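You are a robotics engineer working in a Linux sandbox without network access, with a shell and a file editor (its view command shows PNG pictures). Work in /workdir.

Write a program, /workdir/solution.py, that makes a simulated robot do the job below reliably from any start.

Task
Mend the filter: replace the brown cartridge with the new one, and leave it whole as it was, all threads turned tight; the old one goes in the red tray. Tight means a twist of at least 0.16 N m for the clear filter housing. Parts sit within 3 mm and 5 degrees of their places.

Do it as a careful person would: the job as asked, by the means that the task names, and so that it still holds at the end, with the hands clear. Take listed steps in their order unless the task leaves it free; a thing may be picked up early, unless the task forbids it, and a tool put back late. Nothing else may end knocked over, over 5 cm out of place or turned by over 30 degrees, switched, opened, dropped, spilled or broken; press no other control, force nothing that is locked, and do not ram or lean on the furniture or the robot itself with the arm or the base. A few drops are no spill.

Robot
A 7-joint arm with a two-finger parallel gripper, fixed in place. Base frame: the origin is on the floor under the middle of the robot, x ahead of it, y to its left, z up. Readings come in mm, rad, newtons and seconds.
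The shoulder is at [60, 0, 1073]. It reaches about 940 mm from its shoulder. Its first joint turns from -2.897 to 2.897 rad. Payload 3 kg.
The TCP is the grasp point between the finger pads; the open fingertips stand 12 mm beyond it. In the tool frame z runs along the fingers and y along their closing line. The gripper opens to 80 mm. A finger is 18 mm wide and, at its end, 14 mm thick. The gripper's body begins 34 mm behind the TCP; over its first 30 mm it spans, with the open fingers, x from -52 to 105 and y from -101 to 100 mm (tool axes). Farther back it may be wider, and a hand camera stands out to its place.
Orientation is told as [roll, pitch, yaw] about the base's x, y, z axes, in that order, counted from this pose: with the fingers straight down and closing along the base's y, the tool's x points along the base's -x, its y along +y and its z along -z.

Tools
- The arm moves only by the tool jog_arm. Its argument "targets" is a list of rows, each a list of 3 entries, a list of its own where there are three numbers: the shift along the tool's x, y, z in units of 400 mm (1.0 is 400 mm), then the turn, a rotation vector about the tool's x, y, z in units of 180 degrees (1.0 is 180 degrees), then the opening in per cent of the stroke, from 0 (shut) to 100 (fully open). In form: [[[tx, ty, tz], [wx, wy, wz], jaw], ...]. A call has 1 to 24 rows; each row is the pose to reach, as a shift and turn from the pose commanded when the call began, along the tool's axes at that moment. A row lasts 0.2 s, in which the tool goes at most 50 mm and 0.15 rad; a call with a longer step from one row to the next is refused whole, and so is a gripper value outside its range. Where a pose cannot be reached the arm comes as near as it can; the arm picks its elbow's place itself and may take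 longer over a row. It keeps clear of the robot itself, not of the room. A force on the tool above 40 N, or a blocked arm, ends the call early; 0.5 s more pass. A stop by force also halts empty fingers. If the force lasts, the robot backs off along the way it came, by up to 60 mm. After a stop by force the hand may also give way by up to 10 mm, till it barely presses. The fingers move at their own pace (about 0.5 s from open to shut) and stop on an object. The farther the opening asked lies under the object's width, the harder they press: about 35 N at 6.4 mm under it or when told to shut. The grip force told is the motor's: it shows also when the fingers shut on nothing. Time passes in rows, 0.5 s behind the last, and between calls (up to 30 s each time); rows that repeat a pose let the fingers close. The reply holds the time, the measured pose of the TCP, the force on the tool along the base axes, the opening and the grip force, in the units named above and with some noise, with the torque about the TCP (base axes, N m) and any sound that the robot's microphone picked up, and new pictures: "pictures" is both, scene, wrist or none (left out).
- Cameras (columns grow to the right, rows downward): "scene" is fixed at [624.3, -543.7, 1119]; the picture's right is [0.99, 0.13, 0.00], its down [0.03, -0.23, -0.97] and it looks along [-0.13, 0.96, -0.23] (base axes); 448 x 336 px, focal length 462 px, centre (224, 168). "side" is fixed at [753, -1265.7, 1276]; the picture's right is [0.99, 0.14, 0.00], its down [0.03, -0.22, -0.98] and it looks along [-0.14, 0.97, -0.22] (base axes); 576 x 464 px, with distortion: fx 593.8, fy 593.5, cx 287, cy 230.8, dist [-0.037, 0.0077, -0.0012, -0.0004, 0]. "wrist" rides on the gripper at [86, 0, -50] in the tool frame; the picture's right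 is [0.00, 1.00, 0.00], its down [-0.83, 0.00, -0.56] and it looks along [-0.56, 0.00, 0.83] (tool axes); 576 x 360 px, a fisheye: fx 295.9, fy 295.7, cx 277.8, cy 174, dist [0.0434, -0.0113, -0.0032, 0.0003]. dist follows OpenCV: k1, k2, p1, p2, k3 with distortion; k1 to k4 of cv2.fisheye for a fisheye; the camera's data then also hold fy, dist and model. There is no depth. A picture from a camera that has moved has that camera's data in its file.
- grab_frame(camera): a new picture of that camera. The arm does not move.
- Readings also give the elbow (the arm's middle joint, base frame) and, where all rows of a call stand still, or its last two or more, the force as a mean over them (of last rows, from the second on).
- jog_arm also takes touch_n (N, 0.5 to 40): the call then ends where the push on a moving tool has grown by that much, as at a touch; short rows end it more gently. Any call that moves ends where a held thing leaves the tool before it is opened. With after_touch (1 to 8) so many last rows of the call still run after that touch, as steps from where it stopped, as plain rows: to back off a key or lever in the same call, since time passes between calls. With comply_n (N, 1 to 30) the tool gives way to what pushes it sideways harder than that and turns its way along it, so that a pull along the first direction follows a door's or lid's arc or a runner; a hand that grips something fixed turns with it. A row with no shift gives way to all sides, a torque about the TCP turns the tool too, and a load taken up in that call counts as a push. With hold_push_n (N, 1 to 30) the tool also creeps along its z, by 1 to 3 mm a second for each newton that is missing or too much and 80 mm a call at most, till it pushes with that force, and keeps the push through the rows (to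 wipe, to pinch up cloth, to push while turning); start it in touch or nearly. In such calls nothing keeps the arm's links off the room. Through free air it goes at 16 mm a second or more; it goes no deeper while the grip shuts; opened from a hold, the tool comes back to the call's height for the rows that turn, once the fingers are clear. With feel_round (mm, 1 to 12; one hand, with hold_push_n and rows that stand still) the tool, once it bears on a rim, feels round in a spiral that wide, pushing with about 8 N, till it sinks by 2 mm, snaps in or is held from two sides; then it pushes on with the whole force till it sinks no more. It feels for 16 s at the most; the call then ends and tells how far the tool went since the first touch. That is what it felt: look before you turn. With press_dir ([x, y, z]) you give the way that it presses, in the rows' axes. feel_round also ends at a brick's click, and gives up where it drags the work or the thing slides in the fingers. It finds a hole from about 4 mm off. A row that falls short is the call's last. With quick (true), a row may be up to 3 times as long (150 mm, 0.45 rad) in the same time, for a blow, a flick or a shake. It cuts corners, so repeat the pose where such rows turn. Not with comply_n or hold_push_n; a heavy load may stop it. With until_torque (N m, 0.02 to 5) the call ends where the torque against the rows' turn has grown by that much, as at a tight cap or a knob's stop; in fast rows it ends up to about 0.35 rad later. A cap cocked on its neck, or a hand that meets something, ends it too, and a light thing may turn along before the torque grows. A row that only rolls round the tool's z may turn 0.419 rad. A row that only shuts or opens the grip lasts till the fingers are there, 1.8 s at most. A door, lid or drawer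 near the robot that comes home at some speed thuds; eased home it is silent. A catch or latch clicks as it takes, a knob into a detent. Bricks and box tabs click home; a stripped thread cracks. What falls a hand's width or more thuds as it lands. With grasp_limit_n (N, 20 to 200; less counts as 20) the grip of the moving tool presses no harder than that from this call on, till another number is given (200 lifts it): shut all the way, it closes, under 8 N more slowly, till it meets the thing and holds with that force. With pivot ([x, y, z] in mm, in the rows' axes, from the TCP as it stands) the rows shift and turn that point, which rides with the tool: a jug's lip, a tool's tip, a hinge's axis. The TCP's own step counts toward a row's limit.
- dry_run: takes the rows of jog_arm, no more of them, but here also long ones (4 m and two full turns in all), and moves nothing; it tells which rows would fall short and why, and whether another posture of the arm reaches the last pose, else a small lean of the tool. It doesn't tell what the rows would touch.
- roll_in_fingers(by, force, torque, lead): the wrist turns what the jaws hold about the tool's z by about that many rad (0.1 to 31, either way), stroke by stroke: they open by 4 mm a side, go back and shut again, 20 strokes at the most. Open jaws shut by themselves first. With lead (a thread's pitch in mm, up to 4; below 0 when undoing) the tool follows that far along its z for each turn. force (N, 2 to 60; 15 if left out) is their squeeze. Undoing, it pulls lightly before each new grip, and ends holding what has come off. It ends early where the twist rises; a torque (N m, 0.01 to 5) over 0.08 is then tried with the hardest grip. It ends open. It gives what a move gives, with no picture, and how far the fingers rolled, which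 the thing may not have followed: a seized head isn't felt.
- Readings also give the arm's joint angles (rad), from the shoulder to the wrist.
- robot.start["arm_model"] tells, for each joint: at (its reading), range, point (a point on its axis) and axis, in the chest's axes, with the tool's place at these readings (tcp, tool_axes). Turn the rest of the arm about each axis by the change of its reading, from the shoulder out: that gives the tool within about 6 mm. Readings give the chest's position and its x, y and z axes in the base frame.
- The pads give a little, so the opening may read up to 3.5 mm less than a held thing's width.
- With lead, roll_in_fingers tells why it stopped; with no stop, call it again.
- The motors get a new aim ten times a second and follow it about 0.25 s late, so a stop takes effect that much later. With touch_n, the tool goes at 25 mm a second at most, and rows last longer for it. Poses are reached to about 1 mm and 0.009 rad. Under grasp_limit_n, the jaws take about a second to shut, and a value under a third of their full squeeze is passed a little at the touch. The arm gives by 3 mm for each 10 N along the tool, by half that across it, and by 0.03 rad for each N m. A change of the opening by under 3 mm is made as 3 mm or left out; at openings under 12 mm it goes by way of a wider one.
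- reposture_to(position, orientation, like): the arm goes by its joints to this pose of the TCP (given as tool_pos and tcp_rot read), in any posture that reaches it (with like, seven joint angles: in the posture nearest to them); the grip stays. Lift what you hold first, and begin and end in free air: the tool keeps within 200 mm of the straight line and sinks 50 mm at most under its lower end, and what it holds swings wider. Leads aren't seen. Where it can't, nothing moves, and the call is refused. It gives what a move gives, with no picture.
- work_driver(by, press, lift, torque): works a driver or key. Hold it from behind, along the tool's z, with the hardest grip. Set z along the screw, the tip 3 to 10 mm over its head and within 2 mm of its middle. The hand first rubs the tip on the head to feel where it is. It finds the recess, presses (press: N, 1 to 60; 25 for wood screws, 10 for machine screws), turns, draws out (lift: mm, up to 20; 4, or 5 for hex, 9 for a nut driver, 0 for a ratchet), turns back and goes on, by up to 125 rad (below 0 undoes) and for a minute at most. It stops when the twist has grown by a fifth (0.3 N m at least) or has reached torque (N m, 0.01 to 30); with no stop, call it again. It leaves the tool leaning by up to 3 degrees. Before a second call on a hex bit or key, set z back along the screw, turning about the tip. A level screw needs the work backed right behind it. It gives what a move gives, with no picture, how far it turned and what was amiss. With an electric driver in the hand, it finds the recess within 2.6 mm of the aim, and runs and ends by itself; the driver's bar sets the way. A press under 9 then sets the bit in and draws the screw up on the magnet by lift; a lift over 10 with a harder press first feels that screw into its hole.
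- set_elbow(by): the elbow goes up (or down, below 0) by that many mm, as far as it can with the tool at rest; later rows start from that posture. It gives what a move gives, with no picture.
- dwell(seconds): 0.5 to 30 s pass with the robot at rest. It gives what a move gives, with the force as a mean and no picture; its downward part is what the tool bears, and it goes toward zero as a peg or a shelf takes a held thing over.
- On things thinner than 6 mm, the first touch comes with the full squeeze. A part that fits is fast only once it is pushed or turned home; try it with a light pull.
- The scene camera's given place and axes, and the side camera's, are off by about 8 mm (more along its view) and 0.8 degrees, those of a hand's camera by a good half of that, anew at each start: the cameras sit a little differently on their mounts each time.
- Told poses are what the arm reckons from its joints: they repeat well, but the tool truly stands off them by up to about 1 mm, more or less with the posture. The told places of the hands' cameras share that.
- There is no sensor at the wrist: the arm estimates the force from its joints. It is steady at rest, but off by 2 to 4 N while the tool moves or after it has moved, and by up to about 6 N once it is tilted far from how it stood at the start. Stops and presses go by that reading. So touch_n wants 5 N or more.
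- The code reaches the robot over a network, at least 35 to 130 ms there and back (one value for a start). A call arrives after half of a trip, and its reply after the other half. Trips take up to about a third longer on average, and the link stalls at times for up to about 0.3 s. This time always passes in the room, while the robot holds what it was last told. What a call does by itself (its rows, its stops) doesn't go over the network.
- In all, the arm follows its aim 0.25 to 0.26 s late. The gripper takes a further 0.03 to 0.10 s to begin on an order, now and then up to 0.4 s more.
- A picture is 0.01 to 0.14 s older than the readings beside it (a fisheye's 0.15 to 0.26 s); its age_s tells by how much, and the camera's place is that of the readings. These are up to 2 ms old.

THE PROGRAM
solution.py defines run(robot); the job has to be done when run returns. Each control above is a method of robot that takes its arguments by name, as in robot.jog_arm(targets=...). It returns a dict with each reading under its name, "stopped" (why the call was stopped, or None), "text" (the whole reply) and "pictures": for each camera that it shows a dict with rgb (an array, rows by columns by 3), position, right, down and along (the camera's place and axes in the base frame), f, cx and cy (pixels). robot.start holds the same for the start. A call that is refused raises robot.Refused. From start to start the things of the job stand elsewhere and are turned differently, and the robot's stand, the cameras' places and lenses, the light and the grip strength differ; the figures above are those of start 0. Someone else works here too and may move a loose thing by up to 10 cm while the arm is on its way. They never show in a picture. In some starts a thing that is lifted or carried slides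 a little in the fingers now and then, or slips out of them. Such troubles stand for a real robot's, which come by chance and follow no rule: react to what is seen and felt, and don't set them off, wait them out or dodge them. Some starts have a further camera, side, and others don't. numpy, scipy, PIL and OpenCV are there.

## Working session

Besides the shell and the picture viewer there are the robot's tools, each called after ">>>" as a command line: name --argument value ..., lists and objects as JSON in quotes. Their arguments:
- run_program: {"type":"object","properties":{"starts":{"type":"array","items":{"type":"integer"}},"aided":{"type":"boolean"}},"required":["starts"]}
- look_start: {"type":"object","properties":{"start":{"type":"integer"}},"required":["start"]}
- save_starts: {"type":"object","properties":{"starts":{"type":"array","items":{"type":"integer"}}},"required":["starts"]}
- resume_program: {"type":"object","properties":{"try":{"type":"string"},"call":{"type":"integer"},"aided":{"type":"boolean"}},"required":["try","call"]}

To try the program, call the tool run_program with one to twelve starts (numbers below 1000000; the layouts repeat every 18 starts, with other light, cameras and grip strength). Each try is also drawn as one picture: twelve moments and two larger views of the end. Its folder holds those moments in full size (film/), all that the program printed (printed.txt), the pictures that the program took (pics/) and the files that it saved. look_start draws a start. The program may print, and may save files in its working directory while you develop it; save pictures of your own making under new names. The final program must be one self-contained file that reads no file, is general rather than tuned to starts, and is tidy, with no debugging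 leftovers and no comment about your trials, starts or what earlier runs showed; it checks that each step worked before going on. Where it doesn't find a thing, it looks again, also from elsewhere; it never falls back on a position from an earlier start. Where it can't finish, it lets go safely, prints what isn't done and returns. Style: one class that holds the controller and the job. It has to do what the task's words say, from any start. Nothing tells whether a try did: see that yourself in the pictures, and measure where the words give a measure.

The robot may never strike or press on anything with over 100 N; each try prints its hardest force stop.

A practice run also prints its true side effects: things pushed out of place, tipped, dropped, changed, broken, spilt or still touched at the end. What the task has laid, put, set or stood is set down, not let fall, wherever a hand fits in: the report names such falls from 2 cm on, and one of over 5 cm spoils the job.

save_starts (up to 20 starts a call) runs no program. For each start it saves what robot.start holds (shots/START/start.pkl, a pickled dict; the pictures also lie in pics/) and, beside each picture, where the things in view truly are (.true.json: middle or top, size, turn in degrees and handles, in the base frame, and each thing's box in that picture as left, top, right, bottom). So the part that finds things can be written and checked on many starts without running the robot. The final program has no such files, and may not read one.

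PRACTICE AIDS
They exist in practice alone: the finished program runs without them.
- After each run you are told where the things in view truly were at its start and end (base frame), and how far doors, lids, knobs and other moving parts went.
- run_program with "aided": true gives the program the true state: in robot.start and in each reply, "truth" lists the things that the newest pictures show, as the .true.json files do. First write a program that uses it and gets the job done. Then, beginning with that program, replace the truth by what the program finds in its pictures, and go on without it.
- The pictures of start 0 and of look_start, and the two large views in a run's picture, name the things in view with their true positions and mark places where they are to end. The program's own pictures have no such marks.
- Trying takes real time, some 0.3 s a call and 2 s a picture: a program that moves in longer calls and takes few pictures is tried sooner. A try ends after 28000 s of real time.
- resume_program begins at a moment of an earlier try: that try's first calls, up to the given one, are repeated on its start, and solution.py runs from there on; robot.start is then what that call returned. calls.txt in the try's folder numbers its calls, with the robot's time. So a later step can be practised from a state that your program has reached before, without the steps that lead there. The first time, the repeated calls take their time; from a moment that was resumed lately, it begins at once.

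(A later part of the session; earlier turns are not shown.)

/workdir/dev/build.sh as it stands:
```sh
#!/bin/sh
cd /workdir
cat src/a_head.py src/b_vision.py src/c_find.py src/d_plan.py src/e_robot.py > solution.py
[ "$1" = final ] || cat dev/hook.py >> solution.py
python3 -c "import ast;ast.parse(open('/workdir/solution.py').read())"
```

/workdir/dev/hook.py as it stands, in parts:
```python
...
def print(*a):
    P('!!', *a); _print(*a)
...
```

```bash
cd /workdir && grep -H -B1 "Setback: the .* slipped" runs/0[3-6]*/trace.txt | grep "  #" | sed 's/ q \[.*elb \[[^]]*\]//' | cut -c1-250 | tail -70
```

```text
runs/031_start139/trace.txt-  #35 t72.2 n22  [335.2, 537.1, 795.0] [0.005, 0.791, -2.487] F [-1.4, 0.1, -3.0] Tz -0.26 w 0.0 stopped in row 6: the held thing left the tool; the commande 
runs/031_start153/trace.txt-  #57 t111.2 n6 {'touch_n': 7} [419.1, 624.0, 833.5] [-0.003, -0.77, 0.294] F [0.5, 0.4, 2.1] Tz 0.06 w 0.0 stopped in row 4: the held thing left the tool; the commande 
runs/031_start153/trace.txt-  #78 t150.4 n22  [436.6, 636.0, 792.8] [0.002, -0.055, 1.805] F [-0.5, 0.7, -0.8] Tz -0.03 w 0.0 stopped in row 19: the held thing left the tool; the command 
runs/031_start171/trace.txt-  #165 t329.4 n22  [234.3, 689.2, 850.1] [0.0, -0.082, 1.761] F [-1.2, 0.4, -0.9] Tz -0.12 w 0.0 stopped in row 19: the held thing left the tool; the command 
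runs/031_start201/trace.txt-  #127 t224.9 n22  [550.6, 533.6, 900.2] [-0.002, -0.024, 0.95] F [-0.3, 0.3, 7.0] Tz -0.18 w 0.0 stopped in row 15: the held thing left the tool; the command 
runs/031_start203/trace.txt-  #129 t233.1 n22  [506.9, 507.1, 987.2] [-0.005, -0.002, 0.843] F [1.3, -2.3, -0.5] Tz -0.04 w 0.0 stopped in row 3: the held thing left the tool; the commande 
runs/031_start207/trace.txt-  #53 t104.4 n13  [402.2, 621.3, 850.9] [-0.004, -0.454, 0.907] F [0.0, 0.0, 0.7] Tz 0.09 w 0.0 stopped in row 5: the held thing left the tool; the commande 
runs/031_start207/trace.txt-  #202 t359.9 n22  [257.9, 684.9, 896.5] [0.0, 0.0, 1.286] F [-1.6, 0.0, -0.7] Tz -0.1 w 5.5 stopped in row 5: the held thing left the tool; the commande 
runs/031_start207/trace.txt-  #226 t401.1 n22  [360.9, 595.9, 899.8] [-0.004, -0.021, 1.098] F [-1.0, -0.8, 17.5] Tz -0.09 w 0.0 stopped in row 16: the held thing left the tool; the command 
runs/033_start203/trace.txt-  #69 t378.9 n18  [436.8, 551.4, 805.4] [0.011, -0.035, 0.202] F [-3.3, -5.0, 20.7] Tz 0.0 w 21.4 stopped in row 18: the held thing left the tool; the command 
runs/035_start201/trace.txt-  #214 t665.8 n22  [453.6, 571.7, 871.2] [-0.004, 0.15, 2.616] F [-0.4, 2.1, -0.1] Tz -0.09 w 0.0 stopped in row 11: the held thing left the tool; the command 
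runs/036_start20/trace.txt-  #312 t601.8 n22  [412.9, 606.5, 870.7] [0.002, 0.14, 2.637] F [1.3, -0.5, -1.7] Tz -0.22 w 0.0 stopped in row 13: the held thing left the tool; the command 
runs/036_start20/trace.txt-  #336 t652.3 n12  [443.2, 602.8, 899.9] [0.0, -0.668, 1.812] F [-1.4, 0.1, 12.6] Tz -0.19 w 0.0 stopped in row 8: the held thing left the tool; the commande 
runs/036_start24/trace.txt-  #36 t76.0 n22  [250.4, 563.5, 833.7] [-0.002, 0.217, -2.904] F [2.4, -0.2, -0.6] Tz 0.06 w 0.0 stopped in row 6: the held thing left the tool; the commande 
runs/036_start24/trace.txt-  #131 t249.9 n22  [470.9, 504.3, 903.5] [0.003, -0.004, 0.885] F [1.4, 1.0, -1.6] Tz 0.0 w 0.0 stopped in row 6: the held thing left the tool; the commande 
runs/037_start139/trace.txt-  #35 t70.4 n22  [333.1, 537.0, 793.7] [0.002, 0.801, -2.477] F [-1.2, 1.2, -3.1] Tz -0.5 w 0.0 stopped in row 5: the held thing left the tool; the commande 
runs/037_start139/trace.txt-  #59 t121.7 n22  [456.3, 597.9, 850.1] [0.0, -0.654, 2.087] F [0.1, 2.2, -1.7] Tz -0.45 w 0.0 stopped in row 22: the held thing left the tool; the command 
runs/037_start23/trace.txt-  #65 t126.0 n22  [541.3, 434.4, 971.0] [0.004, 0.0, -2.552] F [1.4, 0.7, -0.5] Tz 0.12 w 0.0 stopped in row 6: the held thing left the tool; the commande 
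runs/037_start23/trace.txt-  #148 t278.8 n11  [234.9, 628.7, 782.1] [0.005, 0.002, -0.059] F [-1.0, 1.0, 5.0] Tz 0.02 w 0.0 stopped in row 11: the held thing left the tool; the command 
runs/037_start23/trace.txt-  #185 t347.6 n8  [235.0, 628.4, 787.8] [0.004, 0.005, -0.068] F [-1.0, 0.8, 1.1] Tz 0.01 w 0.0 stopped in row 6: the held thing left the tool; the commande 
runs/038_start210/trace.txt-  #163 t284.5 n22  [471.2, 614.9, 895.5] [-0.005, -0.002, 0.488] F [-1.9, 0.8, 0.6] Tz -0.1 w 0.0 stopped in row 5: the held thing left the tool; the commande 
runs/038_start211/trace.txt-  #35 t73.8 n22  [331.7, 536.0, 786.4] [0.0, 0.799, -2.479] F [1.2, -0.8, 0.7] Tz 0.08 w 0.0 stopped in row 5: the held thing left the tool; the commande 
runs/038_start219/trace.txt-  #67 t136.4 n10  [485.6, 629.5, 890.1] [0.002, 0.004, -2.555] F [-2.4, 0.1, -0.5] Tz 0.19 w 0.0 stopped in row 10: the held thing left the tool; the command 
runs/038_start220/trace.txt-  #65 t123.0 n22  [470.6, 434.5, 956.6] [0.002, 0.004, -2.47] F [-0.2, -2.2, -2.3] Tz -0.14 w 0.0 stopped in row 4: the held thing left the tool; the commande 
runs/038_start220/trace.txt-  #89 t167.8 n22  [469.9, 434.2, 960.5] [0.0, -0.002, -0.194] F [0.1, -0.6, -2.5] Tz -0.04 w 0.0 stopped in row 5: the held thing left the tool; the commande 
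runs/045_start225/trace.txt-  #102 t204.3 n4  [457.7, 503.5, 1026.5] [0.004, 0.004, 3.023] F [1.9, -0.3, 2.9] Tz -0.04 w 0.0  
runs/045_start225/trace.txt-  #201 t370.4 n22  [415.7, 584.9, 896.5] [0.0, -0.003, 1.033] F [-0.6, -0.3, 3.0] Tz -0.1 w 4.2 stopped in row 6: the held thing left the tool; the commande 
runs/045_start229/trace.txt-  #164 t310.9 n4  [433.1, 624.7, 895.1] [0.0, 0.0, 1.185] F [-0.1, 0.9, -2.1] Tz 0.04 w 0.0  
runs/045_start230/trace.txt-  #120 t239.8 n4  [710.6, 0.6, 984.2] [-0.002, 0.005, 2.099] F [0.7, 1.4, -0.4] Tz -0.09 w 0.0  
runs/045_start234/trace.txt-  #132 t245.5 n22  [384.7, 508.6, 897.1] [0.002, -0.002, 1.012] F [-0.7, 0.6, -0.3] Tz 0.09 w 0.0 stopped in row 6: the held thing left the tool; the commande 
runs/046_start243/trace.txt-  #34 t71.4 n22  [455.5, 634.6, 835.9] [0.007, -0.146, 1.796] F [-0.5, 0.8, 2.1] Tz -0.02 w 0.0 stopped in row 22: the held thing left the tool; the command 
runs/046_start248/trace.txt-  #51 t97.0 n22  [686.5, 167.7, 803.3] [-0.004, 0.642, 1.785] F [0.2, 5.1, -0.2] Tz 0.03 w 0.0 stopped in row 8: the held thing left the tool; the commande 
runs/046_start248/trace.txt-  #184 t337.9 n22  [698.4, 62.6, 896.1] [0.002, -0.002, 0.237] F [1.2, 2.7, -1.8] Tz 0.25 w 15.7 stopped in row 22: the held thing left the tool; the command 
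runs/046_start249/trace.txt-  #126 t233.7 n22  [457.7, 468.0, 900.2] [-0.003, -0.014, 0.965] F [1.5, -3.3, 19.7] Tz -0.06 w 0.0 stopped in row 13: the held thing left the tool; the command 
runs/055_start25/trace.txt-  #145 t257.7 n22  [433.9, 510.6, 999.2] [-0.003, -0.003, 0.932] F [0.1, 1.7, 0.3] Tz -0.08 w 0.0 stopped in row 4: the held thing left the tool; the commande 
runs/056_start1054/trace.txt-  #272 t510.7 n17  [340.8, 619.9, 889.8] [0.0, 0.001, -3.072] F [0.9, -0.4, 1.0] Tz -0.16 w 0.0 stopped in row 12: the held thing left the tool; the command 
runs/056_start14/trace.txt-  #34 t66.3 n19  [548.4, 142.0, 787.3] [0.001, 0.003, 0.014] F [-2.1, 0.5, -1.5] Tz 0.03 w 0.0 stopped in row 4: the held thing left the tool; the commande 
runs/056_start14/trace.txt-  #127 t244.8 n22  [691.0, -74.4, 970.2] [-0.002, 0.0, 1.689] F [-1.6, 0.8, 0.0] Tz 0.04 w 0.9 stopped in row 5: the held thing left the tool; the commande 
runs/057_start14/trace.txt-  #166 t308.9 n22  [673.9, 63.1, 897.7] [0.002, -0.002, 0.251] F [-0.2, 2.3, 0.3] Tz 0.08 w 0.0 stopped in row 22: the held thing left the tool; the command 
runs/058_start250/trace.txt-  #77 t169.0 n4  [469.0, 465.5, 936.2] [0.003, 0.005, 2.841] F [1.9, 0.5, -0.6] Tz 0.11 w 0.0  
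runs/058_start251/trace.txt-  #188 t349.9 n22  [442.7, 634.8, 848.1] [-0.005, 0.391, 2.704] F [0.6, 0.6, -0.3] Tz -0.11 w 8.0 stopped in row 22: the held thing left the tool; the command 
runs/058_start251/trace.txt-  #210 t390.9 n22  [422.0, 643.0, 810.5] [-0.002, 0.799, 2.691] F [1.7, -1.4, 1.9] Tz 0.13 w 6.1 stopped in row 5: the held thing left the tool; the commande 
runs/058_start251/trace.txt-  #253 t468.9 n22  [533.9, 562.5, 900.9] [0.016, -0.011, 0.874] F [0.4, -0.6, 3.3] Tz -0.15 w 0.0 stopped in row 13: the held thing left the tool; the command 
runs/058_start253/trace.txt-  #73 t151.5 n4  [675.3, 440.2, 1026.7] [0.002, -0.004, 2.85] F [0.8, 0.0, -0.1] Tz -0.05 w 0.0  
runs/058_start257/trace.txt-  #71 t151.8 n4  [503.4, 498.5, 925.8] [-0.007, 0.0, 2.95] F [-0.6, 2.0, 0.3] Tz 0.08 w 0.0  
runs/058_start260/trace.txt-  #116 t221.0 n22  [541.5, 628.0, 901.7] [0.004, -0.299, 0.916] F [-0.4, -0.4, 0.4] Tz -0.06 w 0.0 stopped in row 22: the held thing left the tool; the command 
runs/058_start261/trace.txt-  #52 t104.5 n22  [368.0, 622.5, 834.9] [-0.002, 0.243, 1.878] F [0.7, 1.9, -1.3] Tz 0.0 w 0.0 stopped in row 6: the held thing left the tool; the commande 
runs/058_start261/trace.txt-  #92 t177.0 n13  [406.7, 623.9, 851.5] [0.005, -0.552, 0.206] F [1.9, 1.6, -1.1] Tz -0.03 w 0.0 stopped in row 7: the held thing left the tool; the commande 
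runs/058_start261/trace.txt-  #117 t224.5 n4  [416.2, 624.7, 792.6] [-0.009, -0.456, 3.128] F [0.1, 1.1, -0.5] Tz 0.12 w 0.0 stopped in row 4: the held thing left the tool; the commande 
runs/058_start261/trace.txt-  #143 t280.3 n13  [394.5, 624.9, 850.1] [0.002, -0.944, -0.174] F [-0.3, 2.0, -1.8] Tz -0.43 w 0.0 stopped in row 11: the held thing left the tool; the command 
runs/058_start261/trace.txt-  #167 t329.8 n12  [389.7, 624.2, 789.1] [0.0, -0.004, 0.018] F [-0.7, 1.1, 0.0] Tz 0.01 w 0.0 stopped in row 11: the held thing left the tool; the command 
runs/066_start270/trace.txt-  #114 t224.2 n4  [499.1, 413.7, 877.1] [0.0, -0.002, 2.006] F [1.0, 0.9, -0.6] Tz 0.13 w 0.0  
runs/066_start271/trace.txt-  #115 t224.0 n22  [628.2, 514.9, 869.9] [0.002, -0.148, 0.848] F [-3.1, -0.2, 1.3] Tz 0.05 w 0.0 stopped in row 11: the held thing left the tool; the command 
runs/066_start272/trace.txt-  #114 t217.5 n4  [478.3, 656.9, 868.9] [0.0, 0.15, -2.512] F [1.1, 0.0, -1.5] Tz 0.18 w 0.0  
runs/066_start277/trace.txt-  #112 t226.1 n4  [349.1, 511.8, 869.1] [0.002, 0.004, 0.817] F [0.2, 1.0, -0.6] Tz 0.02 w 0.0  
runs/066_start278/trace.txt-  #119 t223.3 n4  [533.8, 637.2, 859.1] [-0.002, -0.302, 0.988] F [-1.3, 0.7, 6.7] Tz -0.22 w 0.0  
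runs/066_start280/trace.txt-  #69 t150.0 n10  [470.1, 505.4, 976.0] [0.004, 0.0, 3.133] F [0.7, 1.0, 0.7] Tz -0.16 w 47.8 stopped in row 6: the held thing left the tool; the commande 
runs/066_start280/trace.txt-  #140 t275.8 n4  [351.2, 554.9, 858.3] [-0.002, -0.012, 1.171] F [2.0, -0.6, 7.2] Tz 0.12 w 0.0  
runs/066_start281/trace.txt-  #119 t234.1 n4  [457.2, 583.3, 877.5] [0.004, 0.002, 1.974] F [-0.6, -0.4, -2.7] Tz 0.02 w 0.0  
runs/066_start282/trace.txt-  #113 t223.5 n4  [393.0, 650.0, 954.6] [-0.005, -0.3, -0.291] F [2.5, -0.2, -1.5] Tz -0.03 w 0.0  
runs/066_start283/trace.txt-  #150 t296.3 n4  [511.7, 581.3, 853.6] [-0.002, -0.002, 0.173] F [-1.2, -1.1, 1.0] Tz -0.09 w 0.0  
runs/066_start285/trace.txt-  #119 t230.4 n4  [519.4, 427.8, 878.1] [-0.004, 0.004, 1.998] F [2.0, 1.1, 1.8] Tz -0.01 w 0.0  
runs/066_start285/trace.txt-  #162 t324.4 n22  [220.8, 576.0, 811.4] [-0.002, 0.398, 2.086] F [1.2, 1.2, 0.8] Tz 0.11 w 0.0 stopped in row 14: the held thing left the tool; the command 
runs/066_start286/trace.txt-  #118 t235.9 n4  [435.1, 419.6, 870.4] [-0.003, 0.003, 0.976] F [-0.2, -0.5, -0.4] Tz -0.03 w 0.0  thud
runs/066_start287/trace.txt-  #119 t229.8 n4  [582.4, 585.3, 867.5] [0.0, -0.447, 1.114] F [-1.1, -0.6, 3.2] Tz 0.03 w 0.0  
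runs/068_start5010/trace.txt-  #167 t332.6 n22  [252.6, 666.5, 897.2] [-0.001, -0.003, 1.367] F [0.8, 1.6, -0.3] Tz -0.06 w 0.0 stopped in row 10: the held thing left the tool; the command 
runs/068_start5010/trace.txt-  #189 t380.0 n22  [192.4, 711.2, 800.4] [-0.003, 0.0, 2.55] F [-0.1, 0.6, 0.6] Tz 0.04 w 2.9 stopped in row 4: the held thing left the tool; the commande 
```

```bash
cd /workdir && cat > solution.py <<'EOF'
def run(robot):
    print(robot.start["text"])
EOF
```

```text
(no output)
```

>>> resume_program --try "067_start5010" --call 165 --aided false

```text
start 5010: the program ran to its end; ended at 367 s after 0 calls; force stops 0; side effects: none; picture: runs/072_start5010/film.png
truly, at the start (base frame, mm): new cartridge middle [240.0, 521.0, 750.0], turned -45.0 degrees; clear filter housing middle [470.0, 506.0, 830.0], turned -45.0 degrees; brown cartridge middle [470.0, 506.0, 823.0], turned -45.0 degrees; red tray top [615.0, 368.0, 742.0], turned -45.0 degrees; filter foot middle [482.0, 500.0, 771.0], turned -45.0 degrees; blue filter mat middle [474.0, 509.0, 734.0], turned -45.0 degrees; red tray middle [615.0, 368.0, 753.0], turned -45.0 degrees; tap filter leaflet middle [618.0, 715.0, 863.0], turned -57.0 degrees
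truly, at the end (base frame, mm): new cartridge middle [327.0, 649.0, 758.0], turned -81.0 degrees; clear filter housing middle [470.0, 499.0, 831.0], turned 117.0 degrees; brown cartridge middle [470.0, 499.0, 823.0], turned -49.0 degrees; red tray top [616.0, 368.0, 742.0], turned -45.0 degrees; filter foot middle [483.0, 494.0, 771.0], turned -39.0 degrees; blue filter mat middle [474.0, 509.0, 734.0], turned -45.0 degrees; red tray middle [616.0, 368.0, 753.0], turned -45.0 degrees; tap filter leaflet middle [618.0, 715.0, 863.0], turned -57.0 degrees
clock: 367.1
tool_pos: [423.1, 452.2, 952.5]
tcp_rot: [-0.094, -0.087, 2.767]
contact_force: [0.7, 0.1, 0.4]
ft_torque: [0.13, 0.09, -0.04]
grip_width: 0.0
grasp_force: 31.2
joint angles: [0.543, 0.227, 0.337, 2.135, 0.058, 0.731, -1.936]
elbow: [171.8, 98.9, 1363.1]
joints allow a turn about the tool's z of: [4.189, -1.745]
chest position: [0.1, 0.1, 1073.0]
chest axes: [[1.0, 0.0, 0.0], [0.0, 1.0, 0.0], [0.0, 0.0, 1.0]]
```

```bash
cd /workdir && dev/build.sh
```

```text
(no output)
```

>>> run_program --starts '[5000,5001,5009,5010,5011,201,203,207,220,248,261,251]' --aided true

```text
start 5000: the program ran to its end; ended at 463 s after 263 calls; force stops 0; side effects: none; picture: runs/073_start5000/film.png
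truly, at the start (base frame, mm): new cartridge middle [548.0, 141.0, 750.0], turned -89.0 degrees; clear filter housing middle [690.0, -75.0, 830.0], turned -90.0 degrees; brown cartridge middle [690.0, -75.0, 823.0], turned -90.0 degrees; red tray top [695.0, -275.0, 742.0], turned -90.0 degrees
truly, at the end (base frame, mm): new cartridge middle [692.0, -74.0, 823.0], turned 118.0 degrees; clear filter housing middle [692.0, -74.0, 830.0], turned -82.0 degrees; brown cartridge middle [695.0, -275.0, 793.0], turned -92.0 degrees; red tray top [696.0, -275.0, 742.0], turned -90.0 degrees; filter foot middle [696.0, -87.0, 771.0], turned -90.0 degrees; blue filter mat middle [696.0, -75.0, 734.0], turned -90.0 degrees
The filter is mended.
END t=463 calls=263 pics=34 cpu=26

start 5001: the program ran to its end; ended at 398 s after 229 calls; force stops 0; side effects: none; picture: runs/073_start5001/film.png
truly, at the start (base frame, mm): new cartridge middle [503.0, 474.0, 789.0], turned 140.0 degrees; clear filter housing middle [541.0, 364.0, 830.0], turned -45.0 degrees; brown cartridge middle [541.0, 364.0, 823.0], turned -45.0 degrees; red tray top [686.0, 226.0, 742.0], turned -45.0 degrees; filter foot middle [553.0, 358.0, 771.0], turned -45.0 degrees; blue filter mat middle [544.0, 368.0, 734.0], turned -45.0 degrees; red tray middle [686.0, 226.0, 753.0], turned -45.0 degrees
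truly, at the end (base frame, mm): new cartridge middle [541.0, 362.0, 823.0], turned 129.0 degrees; clear filter housing middle [541.0, 363.0, 830.0], turned -39.0 degrees; brown cartridge middle [686.0, 225.0, 793.0], turned -47.0 degrees; red tray top [686.0, 226.0, 742.0], turned -45.0 degrees; filter foot middle [553.0, 357.0, 771.0], turned -46.0 degrees; blue filter mat middle [545.0, 367.0, 734.0], turned -45.0 degrees
The filter is mended.
END t=398 calls=229 pics=28 cpu=21

start 5009: the program ran to its end; ended at 398 s after 225 calls; force stops 0; side effects: none; picture: runs/073_start5009/film.png
truly, at the start (base frame, mm): new cartridge middle [381.0, 586.0, 789.0], turned -99.0 degrees; clear filter housing middle [541.0, 435.0, 830.0], turned -45.0 degrees; brown cartridge middle [541.0, 435.0, 823.0], turned -45.0 degrees; red tray top [686.0, 297.0, 742.0], turned -45.0 degrees; filter foot middle [553.0, 429.0, 771.0], turned -45.0 degrees
truly, at the end (base frame, mm): new cartridge middle [542.0, 434.0, 823.0], turned -90.0 degrees; clear filter housing middle [542.0, 434.0, 830.0], turned -51.0 degrees; brown cartridge middle [686.0, 297.0, 793.0], turned -48.0 degrees; red tray top [686.0, 297.0, 742.0], turned -45.0 degrees; filter foot middle [554.0, 428.0, 771.0], turned -45.0 degrees; blue filter mat middle [545.0, 438.0, 734.0], turned -45.0 degrees
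The filter is mended.
END t=398 calls=225 pics=28 cpu=21

start 5010: the program ran to its end; ended at 548 s after 287 calls; force stops 0; side effects: none; picture: runs/073_start5010/film.png
truly, at the start (base frame, mm): new cartridge middle [240.0, 521.0, 750.0], turned -45.0 degrees; clear filter housing middle [470.0, 506.0, 830.0], turned -45.0 degrees; brown cartridge middle [470.0, 506.0, 823.0], turned -45.0 degrees; red tray top [615.0, 368.0, 742.0], turned -45.0 degrees; filter foot middle [482.0, 500.0, 771.0], turned -45.0 degrees; blue filter mat middle [474.0, 509.0, 734.0], turned -45.0 degrees; red tray middle [615.0, 368.0, 753.0], turned -45.0 degrees; tap filter leaflet middle [618.0, 715.0, 863.0], turned -57.0 degrees
truly, at the end (base frame, mm): new cartridge middle [471.0, 506.0, 823.0], turned 160.0 degrees; clear filter housing middle [471.0, 506.0, 830.0], turned -24.0 degrees; brown cartridge middle [615.0, 368.0, 793.0], turned -49.0 degrees; red tray top [615.0, 368.0, 742.0], turned -45.0 degrees; filter foot middle [483.0, 500.0, 771.0], turned -46.0 degrees; blue filter mat middle [474.0, 509.0, 734.0], turned -45.0 degrees
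Setback: the new cartridge slipped out of the fingers.
The filter is mended.
END t=548 calls=287 pics=39 cpu=35

start 5011: the program ran to its end; ended at 432 s after 230 calls; force stops 0; side effects: none; picture: runs/073_start5011/film.png
truly, at the start (base frame, mm): new cartridge middle [284.0, 556.0, 789.0], turned 140.0 degrees; clear filter housing middle [470.0, 435.0, 830.0], turned -45.0 degrees; brown cartridge middle [470.0, 435.0, 823.0], turned -45.0 degrees; red tray top [615.0, 297.0, 742.0], turned -45.0 degrees; filter foot middle [482.0, 429.0, 771.0], turned -45.0 degrees; blue filter mat middle [474.0, 438.0, 734.0], turned -45.0 degrees; red tray middle [615.0, 297.0, 753.0], turned -45.0 degrees; tap filter leaflet middle [621.0, 696.0, 863.0], turned -33.0 degrees
truly, at the end (base frame, mm): new cartridge middle [469.0, 435.0, 823.0], turned 161.0 degrees; clear filter housing middle [469.0, 435.0, 830.0], turned -33.0 degrees; brown cartridge middle [613.0, 296.0, 793.0], turned -48.0 degrees; red tray top [615.0, 297.0, 742.0], turned -45.0 degrees; filter foot middle [481.0, 429.0, 771.0], turned -45.0 degrees; blue filter mat middle [474.0, 438.0, 734.0], turned -45.0 degrees
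truly, parts that move: pizza box lid flap turns from 90 (shut) to 0 (open) degrees: 0 at the start, 0 to 0 on the way, 0 at the end
The filter is mended.
END t=432 calls=230 pics=28 cpu=21

start 201: the program ran to its end; ended at 402 s after 232 calls; force stops 0; side effects: none; picture: runs/073_start201/film.png
truly, at the start (base frame, mm): new cartridge middle [504.0, 514.0, 789.0], turned 59.0 degrees; clear filter housing middle [612.0, 435.0, 830.0], turned -45.0 degrees; brown cartridge middle [612.0, 435.0, 823.0], turned -45.0 degrees; red tray top [757.0, 297.0, 742.0], turned -45.0 degrees; filter foot middle [624.0, 429.0, 771.0], turned -45.0 degrees
truly, at the end (base frame, mm): new cartridge middle [611.0, 435.0, 823.0], turned 62.0 degrees; clear filter housing middle [611.0, 435.0, 830.0], turned -29.0 degrees; brown cartridge middle [755.0, 296.0, 793.0], turned -45.0 degrees; red tray top [756.0, 297.0, 742.0], turned -45.0 degrees; filter foot middle [623.0, 429.0, 771.0], turned -45.0 degrees; blue filter mat middle [615.0, 438.0, 734.0], turned -45.0 degrees
The filter is mended.
END t=402 calls=232 pics=28 cpu=20

start 203: the program ran to its end; ended at 444 s after 252 calls; force stops 0; side effects: none; picture: runs/073_start203/film.png
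truly, at the start (base frame, mm): new cartridge middle [381.0, 586.0, 789.0], turned -99.0 degrees; clear filter housing middle [541.0, 435.0, 830.0], turned -45.0 degrees; brown cartridge middle [541.0, 435.0, 823.0], turned -45.0 degrees; red tray top [686.0, 297.0, 742.0], turned -45.0 degrees
truly, at the end (base frame, mm): new cartridge middle [541.0, 435.0, 823.0], turned -91.0 degrees; clear filter housing middle [540.0, 435.0, 830.0], turned -54.0 degrees; brown cartridge middle [684.0, 295.0, 793.0], turned -47.0 degrees; red tray top [686.0, 297.0, 742.0], turned -45.0 degrees; filter foot middle [553.0, 429.0, 771.0], turned -45.0 degrees; blue filter mat middle [544.0, 439.0, 734.0], turned -45.0 degrees
truly, parts that move: pizza box lid flap turns from 90 (shut) to 0 (open) degrees: 0 at the start, 0 to 0 on the way, 0 at the end
Setback: the housing slipped out of the fingers.
The filter is mended.
END t=444 calls=252 pics=34 cpu=32

start 207: the program ran to its end; ended at 933 s after 446 calls; force stops 0; side effects: none; picture: runs/073_start207/film.png
truly, at the start (base frame, mm): new cartridge middle [514.0, 671.0, 750.0], turned -45.0 degrees; clear filter housing middle [506.0, 470.0, 830.0], turned -45.0 degrees; brown cartridge middle [506.0, 470.0, 823.0], turned -45.0 degrees; red tray top [651.0, 332.0, 742.0], turned -45.0 degrees
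truly, at the end (base frame, mm): new cartridge middle [504.0, 470.0, 823.0], turned 144.0 degrees; clear filter housing middle [504.0, 470.0, 830.0], turned -52.0 degrees; brown cartridge middle [649.0, 331.0, 793.0], turned -48.0 degrees; red tray top [650.0, 333.0, 742.0], turned -45.0 degrees; filter foot middle [516.0, 464.0, 771.0], turned -46.0 degrees; blue filter mat middle [509.0, 474.0, 734.0], turned -45.0 degrees
Setback: the new cartridge slipped out of the fingers.
Setback: the new cartridge slipped out of the fingers.
The filter is mended.
END t=933 calls=446 pics=62 cpu=91

start 220: the program ran to its end; ended at 397 s after 226 calls; force stops 0; side effects: none; picture: runs/073_start220/film.png
truly, at the start (base frame, mm): new cartridge middle [383.0, 599.0, 789.0], turned 90.0 degrees; clear filter housing middle [470.0, 435.0, 830.0], turned -45.0 degrees; brown cartridge middle [470.0, 435.0, 823.0], turned -45.0 degrees; red tray top [615.0, 297.0, 742.0], turned -45.0 degrees; filter foot middle [482.0, 429.0, 771.0], turned -45.0 degrees; blue filter mat middle [474.0, 438.0, 734.0], turned -45.0 degrees; red tray middle [615.0, 297.0, 753.0], turned -45.0 degrees
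truly, at the end (base frame, mm): new cartridge middle [471.0, 434.0, 823.0], turned 88.0 degrees; clear filter housing middle [470.0, 434.0, 830.0], turned -42.0 degrees; brown cartridge middle [615.0, 296.0, 793.0], turned -49.0 degrees; red tray top [615.0, 297.0, 742.0], turned -45.0 degrees; filter foot middle [482.0, 428.0, 771.0], turned -45.0 degrees; blue filter mat middle [474.0, 438.0, 734.0], turned -45.0 degrees
The filter is mended.
END t=397 calls=226 pics=28 cpu=20

start 248: the program ran to its end; ended at 478 s after 262 calls; force stops 0; side effects: none; picture: runs/073_start248/film.png
truly, at the start (base frame, mm): new cartridge middle [548.0, 141.0, 750.0], turned -89.0 degrees; clear filter housing middle [690.0, -75.0, 830.0], turned -90.0 degrees; brown cartridge middle [690.0, -75.0, 823.0], turned -90.0 degrees; red tray top [695.0, -275.0, 742.0], turned -90.0 degrees; filter foot middle [695.0, -87.0, 771.0], turned -90.0 degrees; blue filter mat middle [695.0, -75.0, 734.0], turned -90.0 degrees; red tray middle [695.0, -275.0, 753.0], turned -90.0 degrees
truly, at the end (base frame, mm): new cartridge middle [691.0, -73.0, 823.0], turned 129.0 degrees; clear filter housing middle [691.0, -74.0, 830.0], turned -90.0 degrees; brown cartridge middle [696.0, -274.0, 793.0], turned -92.0 degrees; red tray top [695.0, -274.0, 742.0], turned -90.0 degrees; filter foot middle [695.0, -86.0, 771.0], turned -91.0 degrees; blue filter mat middle [695.0, -74.0, 734.0], turned -90.0 degrees
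The filter is mended.
END t=478 calls=262 pics=34 cpu=29

start 261: the program ran to its end; ended at 516 s after 287 calls; force stops 0; side effects: none; picture: runs/073_start261/film.png
truly, at the start (base frame, mm): new cartridge middle [514.0, 671.0, 750.0], turned -45.0 degrees; clear filter housing middle [506.0, 470.0, 830.0], turned -45.0 degrees; brown cartridge middle [506.0, 470.0, 823.0], turned -45.0 degrees; red tray top [651.0, 332.0, 742.0], turned -45.0 degrees; filter foot middle [518.0, 464.0, 771.0], turned -45.0 degrees; blue filter mat middle [509.0, 474.0, 734.0], turned -45.0 degrees
truly, at the end (base frame, mm): new cartridge middle [505.0, 470.0, 823.0], turned -127.0 degrees; clear filter housing middle [505.0, 470.0, 830.0], turned -25.0 degrees; brown cartridge middle [649.0, 331.0, 793.0], turned -48.0 degrees; red tray top [650.0, 332.0, 742.0], turned -45.0 degrees; filter foot middle [517.0, 464.0, 771.0], turned -46.0 degrees; blue filter mat middle [509.0, 474.0, 734.0], turned -45.0 degrees
Setback: the housing slipped out of the fingers.
The filter is mended.
END t=516 calls=287 pics=40 cpu=39

start 251: the program ran to its end; ended at 400 s after 227 calls; force stops 0; side effects: none; picture: runs/073_start251/film.png
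truly, at the start (base frame, mm): new cartridge middle [547.0, 690.0, 789.0], turned -65.0 degrees; clear filter housing middle [612.0, 506.0, 830.0], turned -45.0 degrees; brown cartridge middle [612.0, 506.0, 823.0], turned -45.0 degrees; red tray top [757.0, 368.0, 742.0], turned -45.0 degrees
truly, at the end (base frame, mm): new cartridge middle [611.0, 506.0, 823.0], turned -50.0 degrees; clear filter housing middle [611.0, 506.0, 830.0], turned -24.0 degrees; brown cartridge middle [757.0, 368.0, 793.0], turned -45.0 degrees; red tray top [756.0, 368.0, 742.0], turned -45.0 degrees; filter foot middle [623.0, 500.0, 771.0], turned -46.0 degrees; blue filter mat middle [615.0, 509.0, 734.0], turned -45.0 degrees
The filter is mended.
END t=400 calls=227 pics=28 cpu=20
```

```bash
cd /workdir && dev/build.sh final && cmp solution.py final_v1.py && cmp solution.py runs/067_start5010/solution.py && echo "clean build == the one tried unaided"; cat dev/tz.py; cd dev && python3 tz.py 073
```

```text
clean build == the one tried unaided
import re,glob,sys,numpy as np
np.set_printoptions(precision=2,suppress=True,linewidth=220)
out=[]
for d in sorted(glob.glob('/workdir/runs/0*_start*/trace.txt')):
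    run=d.split('/')[3]
    if int(run[:3])<int(sys.argv[1]): continue
    L=open(d).read().split('\n')
    idx=[i for i,l in enumerate(L) if l.startswith('> screw_housing_on')]
    if not idx: continue
    rows=[]
    for l in L[idx[-1]:]:
        if l.startswith('> review'): break
        m=re.match(r'\s+#(\d+) t([\d.]+) n(\d+) (\{.*\})?.* Tz ([-\d.]+) w ([\d.]+)',l)
        if m: rows.append((float(m.group(2)),int(m.group(3)),float(m.group(5)),float(m.group(6)),bool(m.group(4))))
    R=np.array(rows,float)
    if len(R)<30: continue
    small=np.flatnonzero((R[:,1]==2)&(R[:,3]<62)&(R[:,3]>50)&(R[:,4]==0))
    if len(small)<5: continue
    op=(R[:,3]>70)
    before=R[:small[0]][op[:small[0]],2]; after=R[small[-1]+1:,2]
    yaws=[float(m.group(1)) for l in L if 'note True' in l and ' foot ' in l for m in [re.search(r'yaw ([-\d.]+)',l)] if m]
    T=R[small,2]
    print('%-13s L%2d t%4.0f'%(run,int(run.split('start')[1])%18,R[-1,0]),'open %5.2f±%.2f last4 %5.2f after %5.2f first6 %5.2f'%(before.mean(),before.std(),before[-4:].mean(),after.mean(),T[:6].mean()),'n%3d'%len(T),'dyaw %4.0f'%(yaws[-1]-yaws[0] if yaws else 99),T[-10:])
073_start201  L 3 t 388 open  0.00±0.10 last4 -0.00 after -0.02 first6 -0.03 n 29 dyaw    0 [0.09 0.12 0.03 0.17 0.16 0.19 0.34 0.4  0.36 0.79]
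073_start203  L 5 t 430 open -0.03±0.10 last4 -0.08 after -0.01 first6 -0.05 n 29 dyaw    0 [0.18 0.17 0.25 0.36 0.31 0.34 0.23 0.28 0.21 0.69]
073_start207  L 9 t 918 open  0.00±0.05 last4 -0.06 after -0.03 first6  0.03 n 28 dyaw   -1 [0.19 0.16 0.16 0.25 0.24 0.18 0.33 0.39 0.19 0.54]
073_start220  L 4 t 382 open  0.07±0.10 last4  0.03 after -0.01 first6 -0.08 n 28 dyaw    0 [0.15 0.17 0.22 0.25 0.3  0.21 0.24 0.29 0.21 0.6 ]
073_start248  L14 t 463 open  0.17±0.10 last4  0.18 after  0.07 first6  0.16 n 29 dyaw   -1 [0.21 0.4  0.32 0.27 0.45 0.36 0.5  0.41 0.5  0.93]
073_start251  L17 t 385 open -0.06±0.04 last4 -0.09 after -0.06 first6 -0.05 n 29 dyaw   -1 [0.21 0.21 0.25 0.28 0.29 0.21 0.19 0.27 0.33 0.93]
073_start261  L 9 t 500 open  0.03±0.07 last4  0.03 after  0.01 first6  0.06 n 28 dyaw   -1 [0.14 0.23 0.23 0.2  0.33 0.38 0.32 0.35 0.43 0.63]
073_start5000 L14 t 448 open -0.03±0.05 last4 -0.01 after -0.08 first6 -0.02 n 30 dyaw    0 [0.28 0.25 0.25 0.29 0.26 0.24 0.25 0.31 0.35 0.52]
073_start5001 L15 t 383 open  0.00±0.07 last4  0.01 after -0.08 first6  0.01 n 31 dyaw   -2 [0.19 0.1  0.11 0.2  0.23 0.22 0.21 0.17 0.38 0.57]
073_start5009 L 5 t 383 open  0.04±0.07 last4 -0.03 after -0.05 first6 -0.04 n 28 dyaw    0 [0.19 0.25 0.15 0.2  0.18 0.29 0.27 0.27 0.27 0.87]
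073_start5010 L 6 t 531 open  0.04±0.05 last4  0.05 after  0.02 first6 -0.00 n 29 dyaw   -1 [0.25 0.21 0.25 0.26 0.29 0.29 0.36 0.4  0.35 0.57]
073_start5011 L 7 t 415 open -0.05±0.09 last4 -0.10 after -0.05 first6 -0.19 n 30 dyaw   -1 [0.18 0.14 0.2  0.17 0.21 0.22 0.23 0.24 0.33 0.66]
```

```bash
cd /workdir && for r in runs/073_start*; do echo "== $r"; awk '/^> take_housing_off/{f=1} /^> carry/{if(f){exit}} f' $r/trace.txt | grep "until_torque\|touch_n': 11" | tail -3 | sed 's/ q \[.*elb \[[^]]*\]//' | cut -c1-200; done; grep -c "passed its limit" runs/073_start*/trace.txt
```

```text
== runs/073_start201
  #68 t137.4 n12 {'touch_n': 11} [611.0, 434.6, 894.6] [0.002, 0.002, -2.609] F [1.2, 0.0, -2.2] Tz -0.2 w 57.8 stopped in row 6: the force on the tool changed by as much a 
  #73 t148.2 n18 {'until_torque': 0.4} [611.5, 434.6, 899.4] [0.0, 0.0, 2.761] F [0.2, 1.4, -0.3] Tz -0.25 w 57.8  
  #74 t151.2 n12 {'touch_n': 11} [611.9, 434.7, 914.4] [0.0, 0.0, 2.76] F [-0.5, 1.8, -0.8] Tz -0.19 w 57.8  
== runs/073_start203
  #62 t130.9 n12 {'touch_n': 11} [540.7, 435.5, 893.9] [0.0, 0.002, -2.543] F [2.7, -0.5, 0.3] Tz 0.16 w 57.6 stopped in row 5: the force on the tool changed by as much a 
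  #67 t142.6 n19 {'until_torque': 0.4} [539.7, 434.9, 899.6] [0.002, 0.004, 2.983] F [2.0, -0.2, 0.1] Tz -0.29 w 57.1  
  #68 t145.6 n12 {'touch_n': 11} [539.9, 434.8, 915.1] [0.002, 0.004, 2.981] F [2.3, -0.9, 0.5] Tz -0.16 w 57.1  
== runs/073_start207
  #85 t177.4 n12 {'touch_n': 11} [505.2, 470.0, 893.6] [-0.001, 0.0, -2.468] F [-1.1, -0.4, -0.9] Tz -0.16 w 57.8 stopped in row 5: the force on the tool changed by as much a 
  #90 t188.3 n19 {'until_torque': 0.4} [504.5, 469.4, 900.3] [0.005, 0.002, 3.065] F [-1.5, -0.7, -0.8] Tz 0.01 w 57.6  
  #91 t191.3 n12 {'touch_n': 11} [505.1, 469.4, 914.4] [0.005, 0.002, 3.063] F [-1.1, 0.0, -2.0] Tz -0.21 w 57.6  
== runs/073_start220
  #62 t126.5 n12 {'touch_n': 11} [470.4, 434.9, 894.2] [-0.005, 0.0, -2.468] F [-1.8, -0.6, -2.1] Tz -0.09 w 57.8 stopped in row 5: the force on the tool changed by as much a 
  #67 t138.6 n23 {'until_torque': 0.4} [470.0, 433.9, 899.6] [-0.004, 0.0, -2.473] F [0.0, 0.6, -1.4] Tz 0.07 w 57.8  
  #68 t141.6 n12 {'touch_n': 11} [470.0, 434.0, 914.3] [-0.004, -0.002, -2.473] F [-1.7, 0.8, -3.1] Tz 0.05 w 57.8  
== runs/073_start248
  #97 t205.1 n12 {'touch_n': 11} [690.2, -75.0, 894.5] [0.005, -0.002, 2.889] F [1.3, 2.2, -1.7] Tz 0.12 w 57.9 stopped in row 5: the force on the tool changed by as much a 
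  #102 t215.8 n19 {'until_torque': 0.4} [690.0, -75.0, 900.5] [-0.001, 0.005, 2.122] F [1.3, 1.8, -2.9] Tz -0.05 w 57.3  
  #103 t218.7 n12 {'touch_n': 11} [689.6, -75.2, 915.1] [0.002, 0.002, 2.128] F [-0.8, 2.3, -1.0] Tz -0.03 w 57.3  
== runs/073_start251
  #62 t129.2 n12 {'touch_n': 11} [612.2, 504.9, 895.0] [0.0, 0.0, -2.538] F [0.3, -2.1, -2.4] Tz -0.09 w 57.8 stopped in row 5: the force on the tool changed by as much a 
  #67 t140.1 n19 {'until_torque': 0.4} [612.9, 505.3, 900.4] [0.0, 0.003, 2.991] F [0.3, 0.4, -1.0] Tz -0.01 w 57.2  
  #68 t143.1 n12 {'touch_n': 11} [612.7, 505.2, 915.7] [0.0, 0.002, 2.99] F [-1.0, -1.0, -1.8] Tz -0.13 w 57.2  
== runs/073_start261
  #98 t200.5 n12 {'touch_n': 11} [504.7, 470.8, 895.3] [0.004, -0.002, -2.465] F [-0.1, -0.9, -3.9] Tz 0.0 w 57.8 stopped in row 6: the force on the tool changed by as much a 
  #103 t211.3 n19 {'until_torque': 0.4} [504.0, 471.4, 899.7] [0.002, -0.002, 3.054] F [-1.2, 0.0, -2.4] Tz -0.1 w 57.4  
  #104 t214.2 n12 {'touch_n': 11} [504.4, 470.8, 914.9] [0.002, -0.002, 3.053] F [-0.7, 0.4, -2.6] Tz -0.03 w 57.4  
== runs/073_start5000
  #97 t195.0 n12 {'touch_n': 11} [690.2, -74.8, 894.6] [-0.003, 0.0, 2.885] F [-2.4, 0.9, -3.6] Tz -0.02 w 57.2 stopped in row 6: the force on the tool changed by as much a 
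  #102 t206.1 n19 {'until_torque': 0.4} [691.4, -74.7, 900.2] [0.002, 0.005, 2.124] F [0.1, -0.9, 0.2] Tz 0.01 w 57.2  
  #103 t209.1 n12 {'touch_n': 11} [690.8, -74.4, 914.5] [0.003, 0.005, 2.124] F [0.1, 0.5, -1.7] Tz -0.06 w 57.2  
== runs/073_start5001
  #62 t128.2 n12 {'touch_n': 11} [540.8, 363.9, 895.1] [0.0, -0.002, -2.632] F [0.1, -0.2, -1.4] Tz -0.07 w 57.0 stopped in row 5: the force on the tool changed by as much a 
  #67 t141.5 n19 {'until_torque': 0.4} [541.2, 364.2, 901.1] [-0.002, 0.001, 2.899] F [-0.2, 0.7, -0.9] Tz -0.12 w 57.4  
  #68 t145.2 n12 {'touch_n': 11} [541.4, 363.9, 916.5] [-0.002, 0.001, 2.898] F [-0.5, 0.7, -5.2] Tz -0.2 w 57.4  
== runs/073_start5009
  #62 t132.6 n12 {'touch_n': 11} [541.6, 435.2, 894.0] [0.005, 0.0, -2.543] F [-0.6, -0.8, -0.4] Tz 0.07 w 57.4 stopped in row 5: the force on the tool changed by as much a 
  #67 t144.2 n19 {'until_torque': 0.4} [541.9, 436.0, 900.0] [0.002, -0.005, 2.976] F [0.4, 1.4, -0.4] Tz 0.09 w 57.0  
  #68 t147.1 n12 {'touch_n': 11} [542.1, 436.1, 915.5] [-0.004, 0.0, 2.974] F [-1.1, 1.2, -2.1] Tz -0.1 w 57.0  
== runs/073_start5010
  #121 t260.5 n12 {'touch_n': 11} [470.3, 506.4, 895.2] [-0.007, 0.001, -2.393] F [0.4, -2.1, -3.6] Tz -0.02 w 57.8 stopped in row 5: the force on the tool changed by as much a 
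  #126 t271.8 n19 {'until_torque': 0.4} [470.3, 506.9, 899.9] [0.001, 0.002, 3.135] F [0.7, 0.7, -0.9] Tz 0.11 w 57.8  
  #127 t274.9 n12 {'touch_n': 11} [470.1, 506.6, 915.0] [0.001, 0.002, 3.135] F [0.9, 0.7, -1.8] Tz 0.06 w 57.8  
== runs/073_start5011
  #62 t132.8 n12 {'touch_n': 11} [469.7, 435.0, 893.8] [0.002, -0.002, -2.466] F [0.1, -0.5, 0.5] Tz -0.1 w 57.8 stopped in row 5: the force on the tool changed by as much a 
  #67 t144.8 n19 {'until_torque': 0.4} [469.9, 434.5, 899.0] [-0.005, 0.0, 3.068] F [0.6, -0.6, 0.0] Tz -0.09 w 57.8  
  #68 t147.9 n12 {'touch_n': 11} [470.1, 435.0, 914.3] [-0.005, 0.0, 3.067] F [0.1, 0.5, 0.0] Tz -0.17 w 57.8  
runs/073_start201/trace.txt:0
runs/073_start203/trace.txt:0
runs/073_start207/trace.txt:0
runs/073_start220/trace.txt:0
runs/073_start248/trace.txt:0
runs/073_start251/trace.txt:0
runs/073_start261/trace.txt:0
runs/073_start5000/trace.txt:0
runs/073_start5001/trace.txt:0
runs/073_start5009/trace.txt:0
runs/073_start5010/trace.txt:0
runs/073_start5011/trace.txt:0
```

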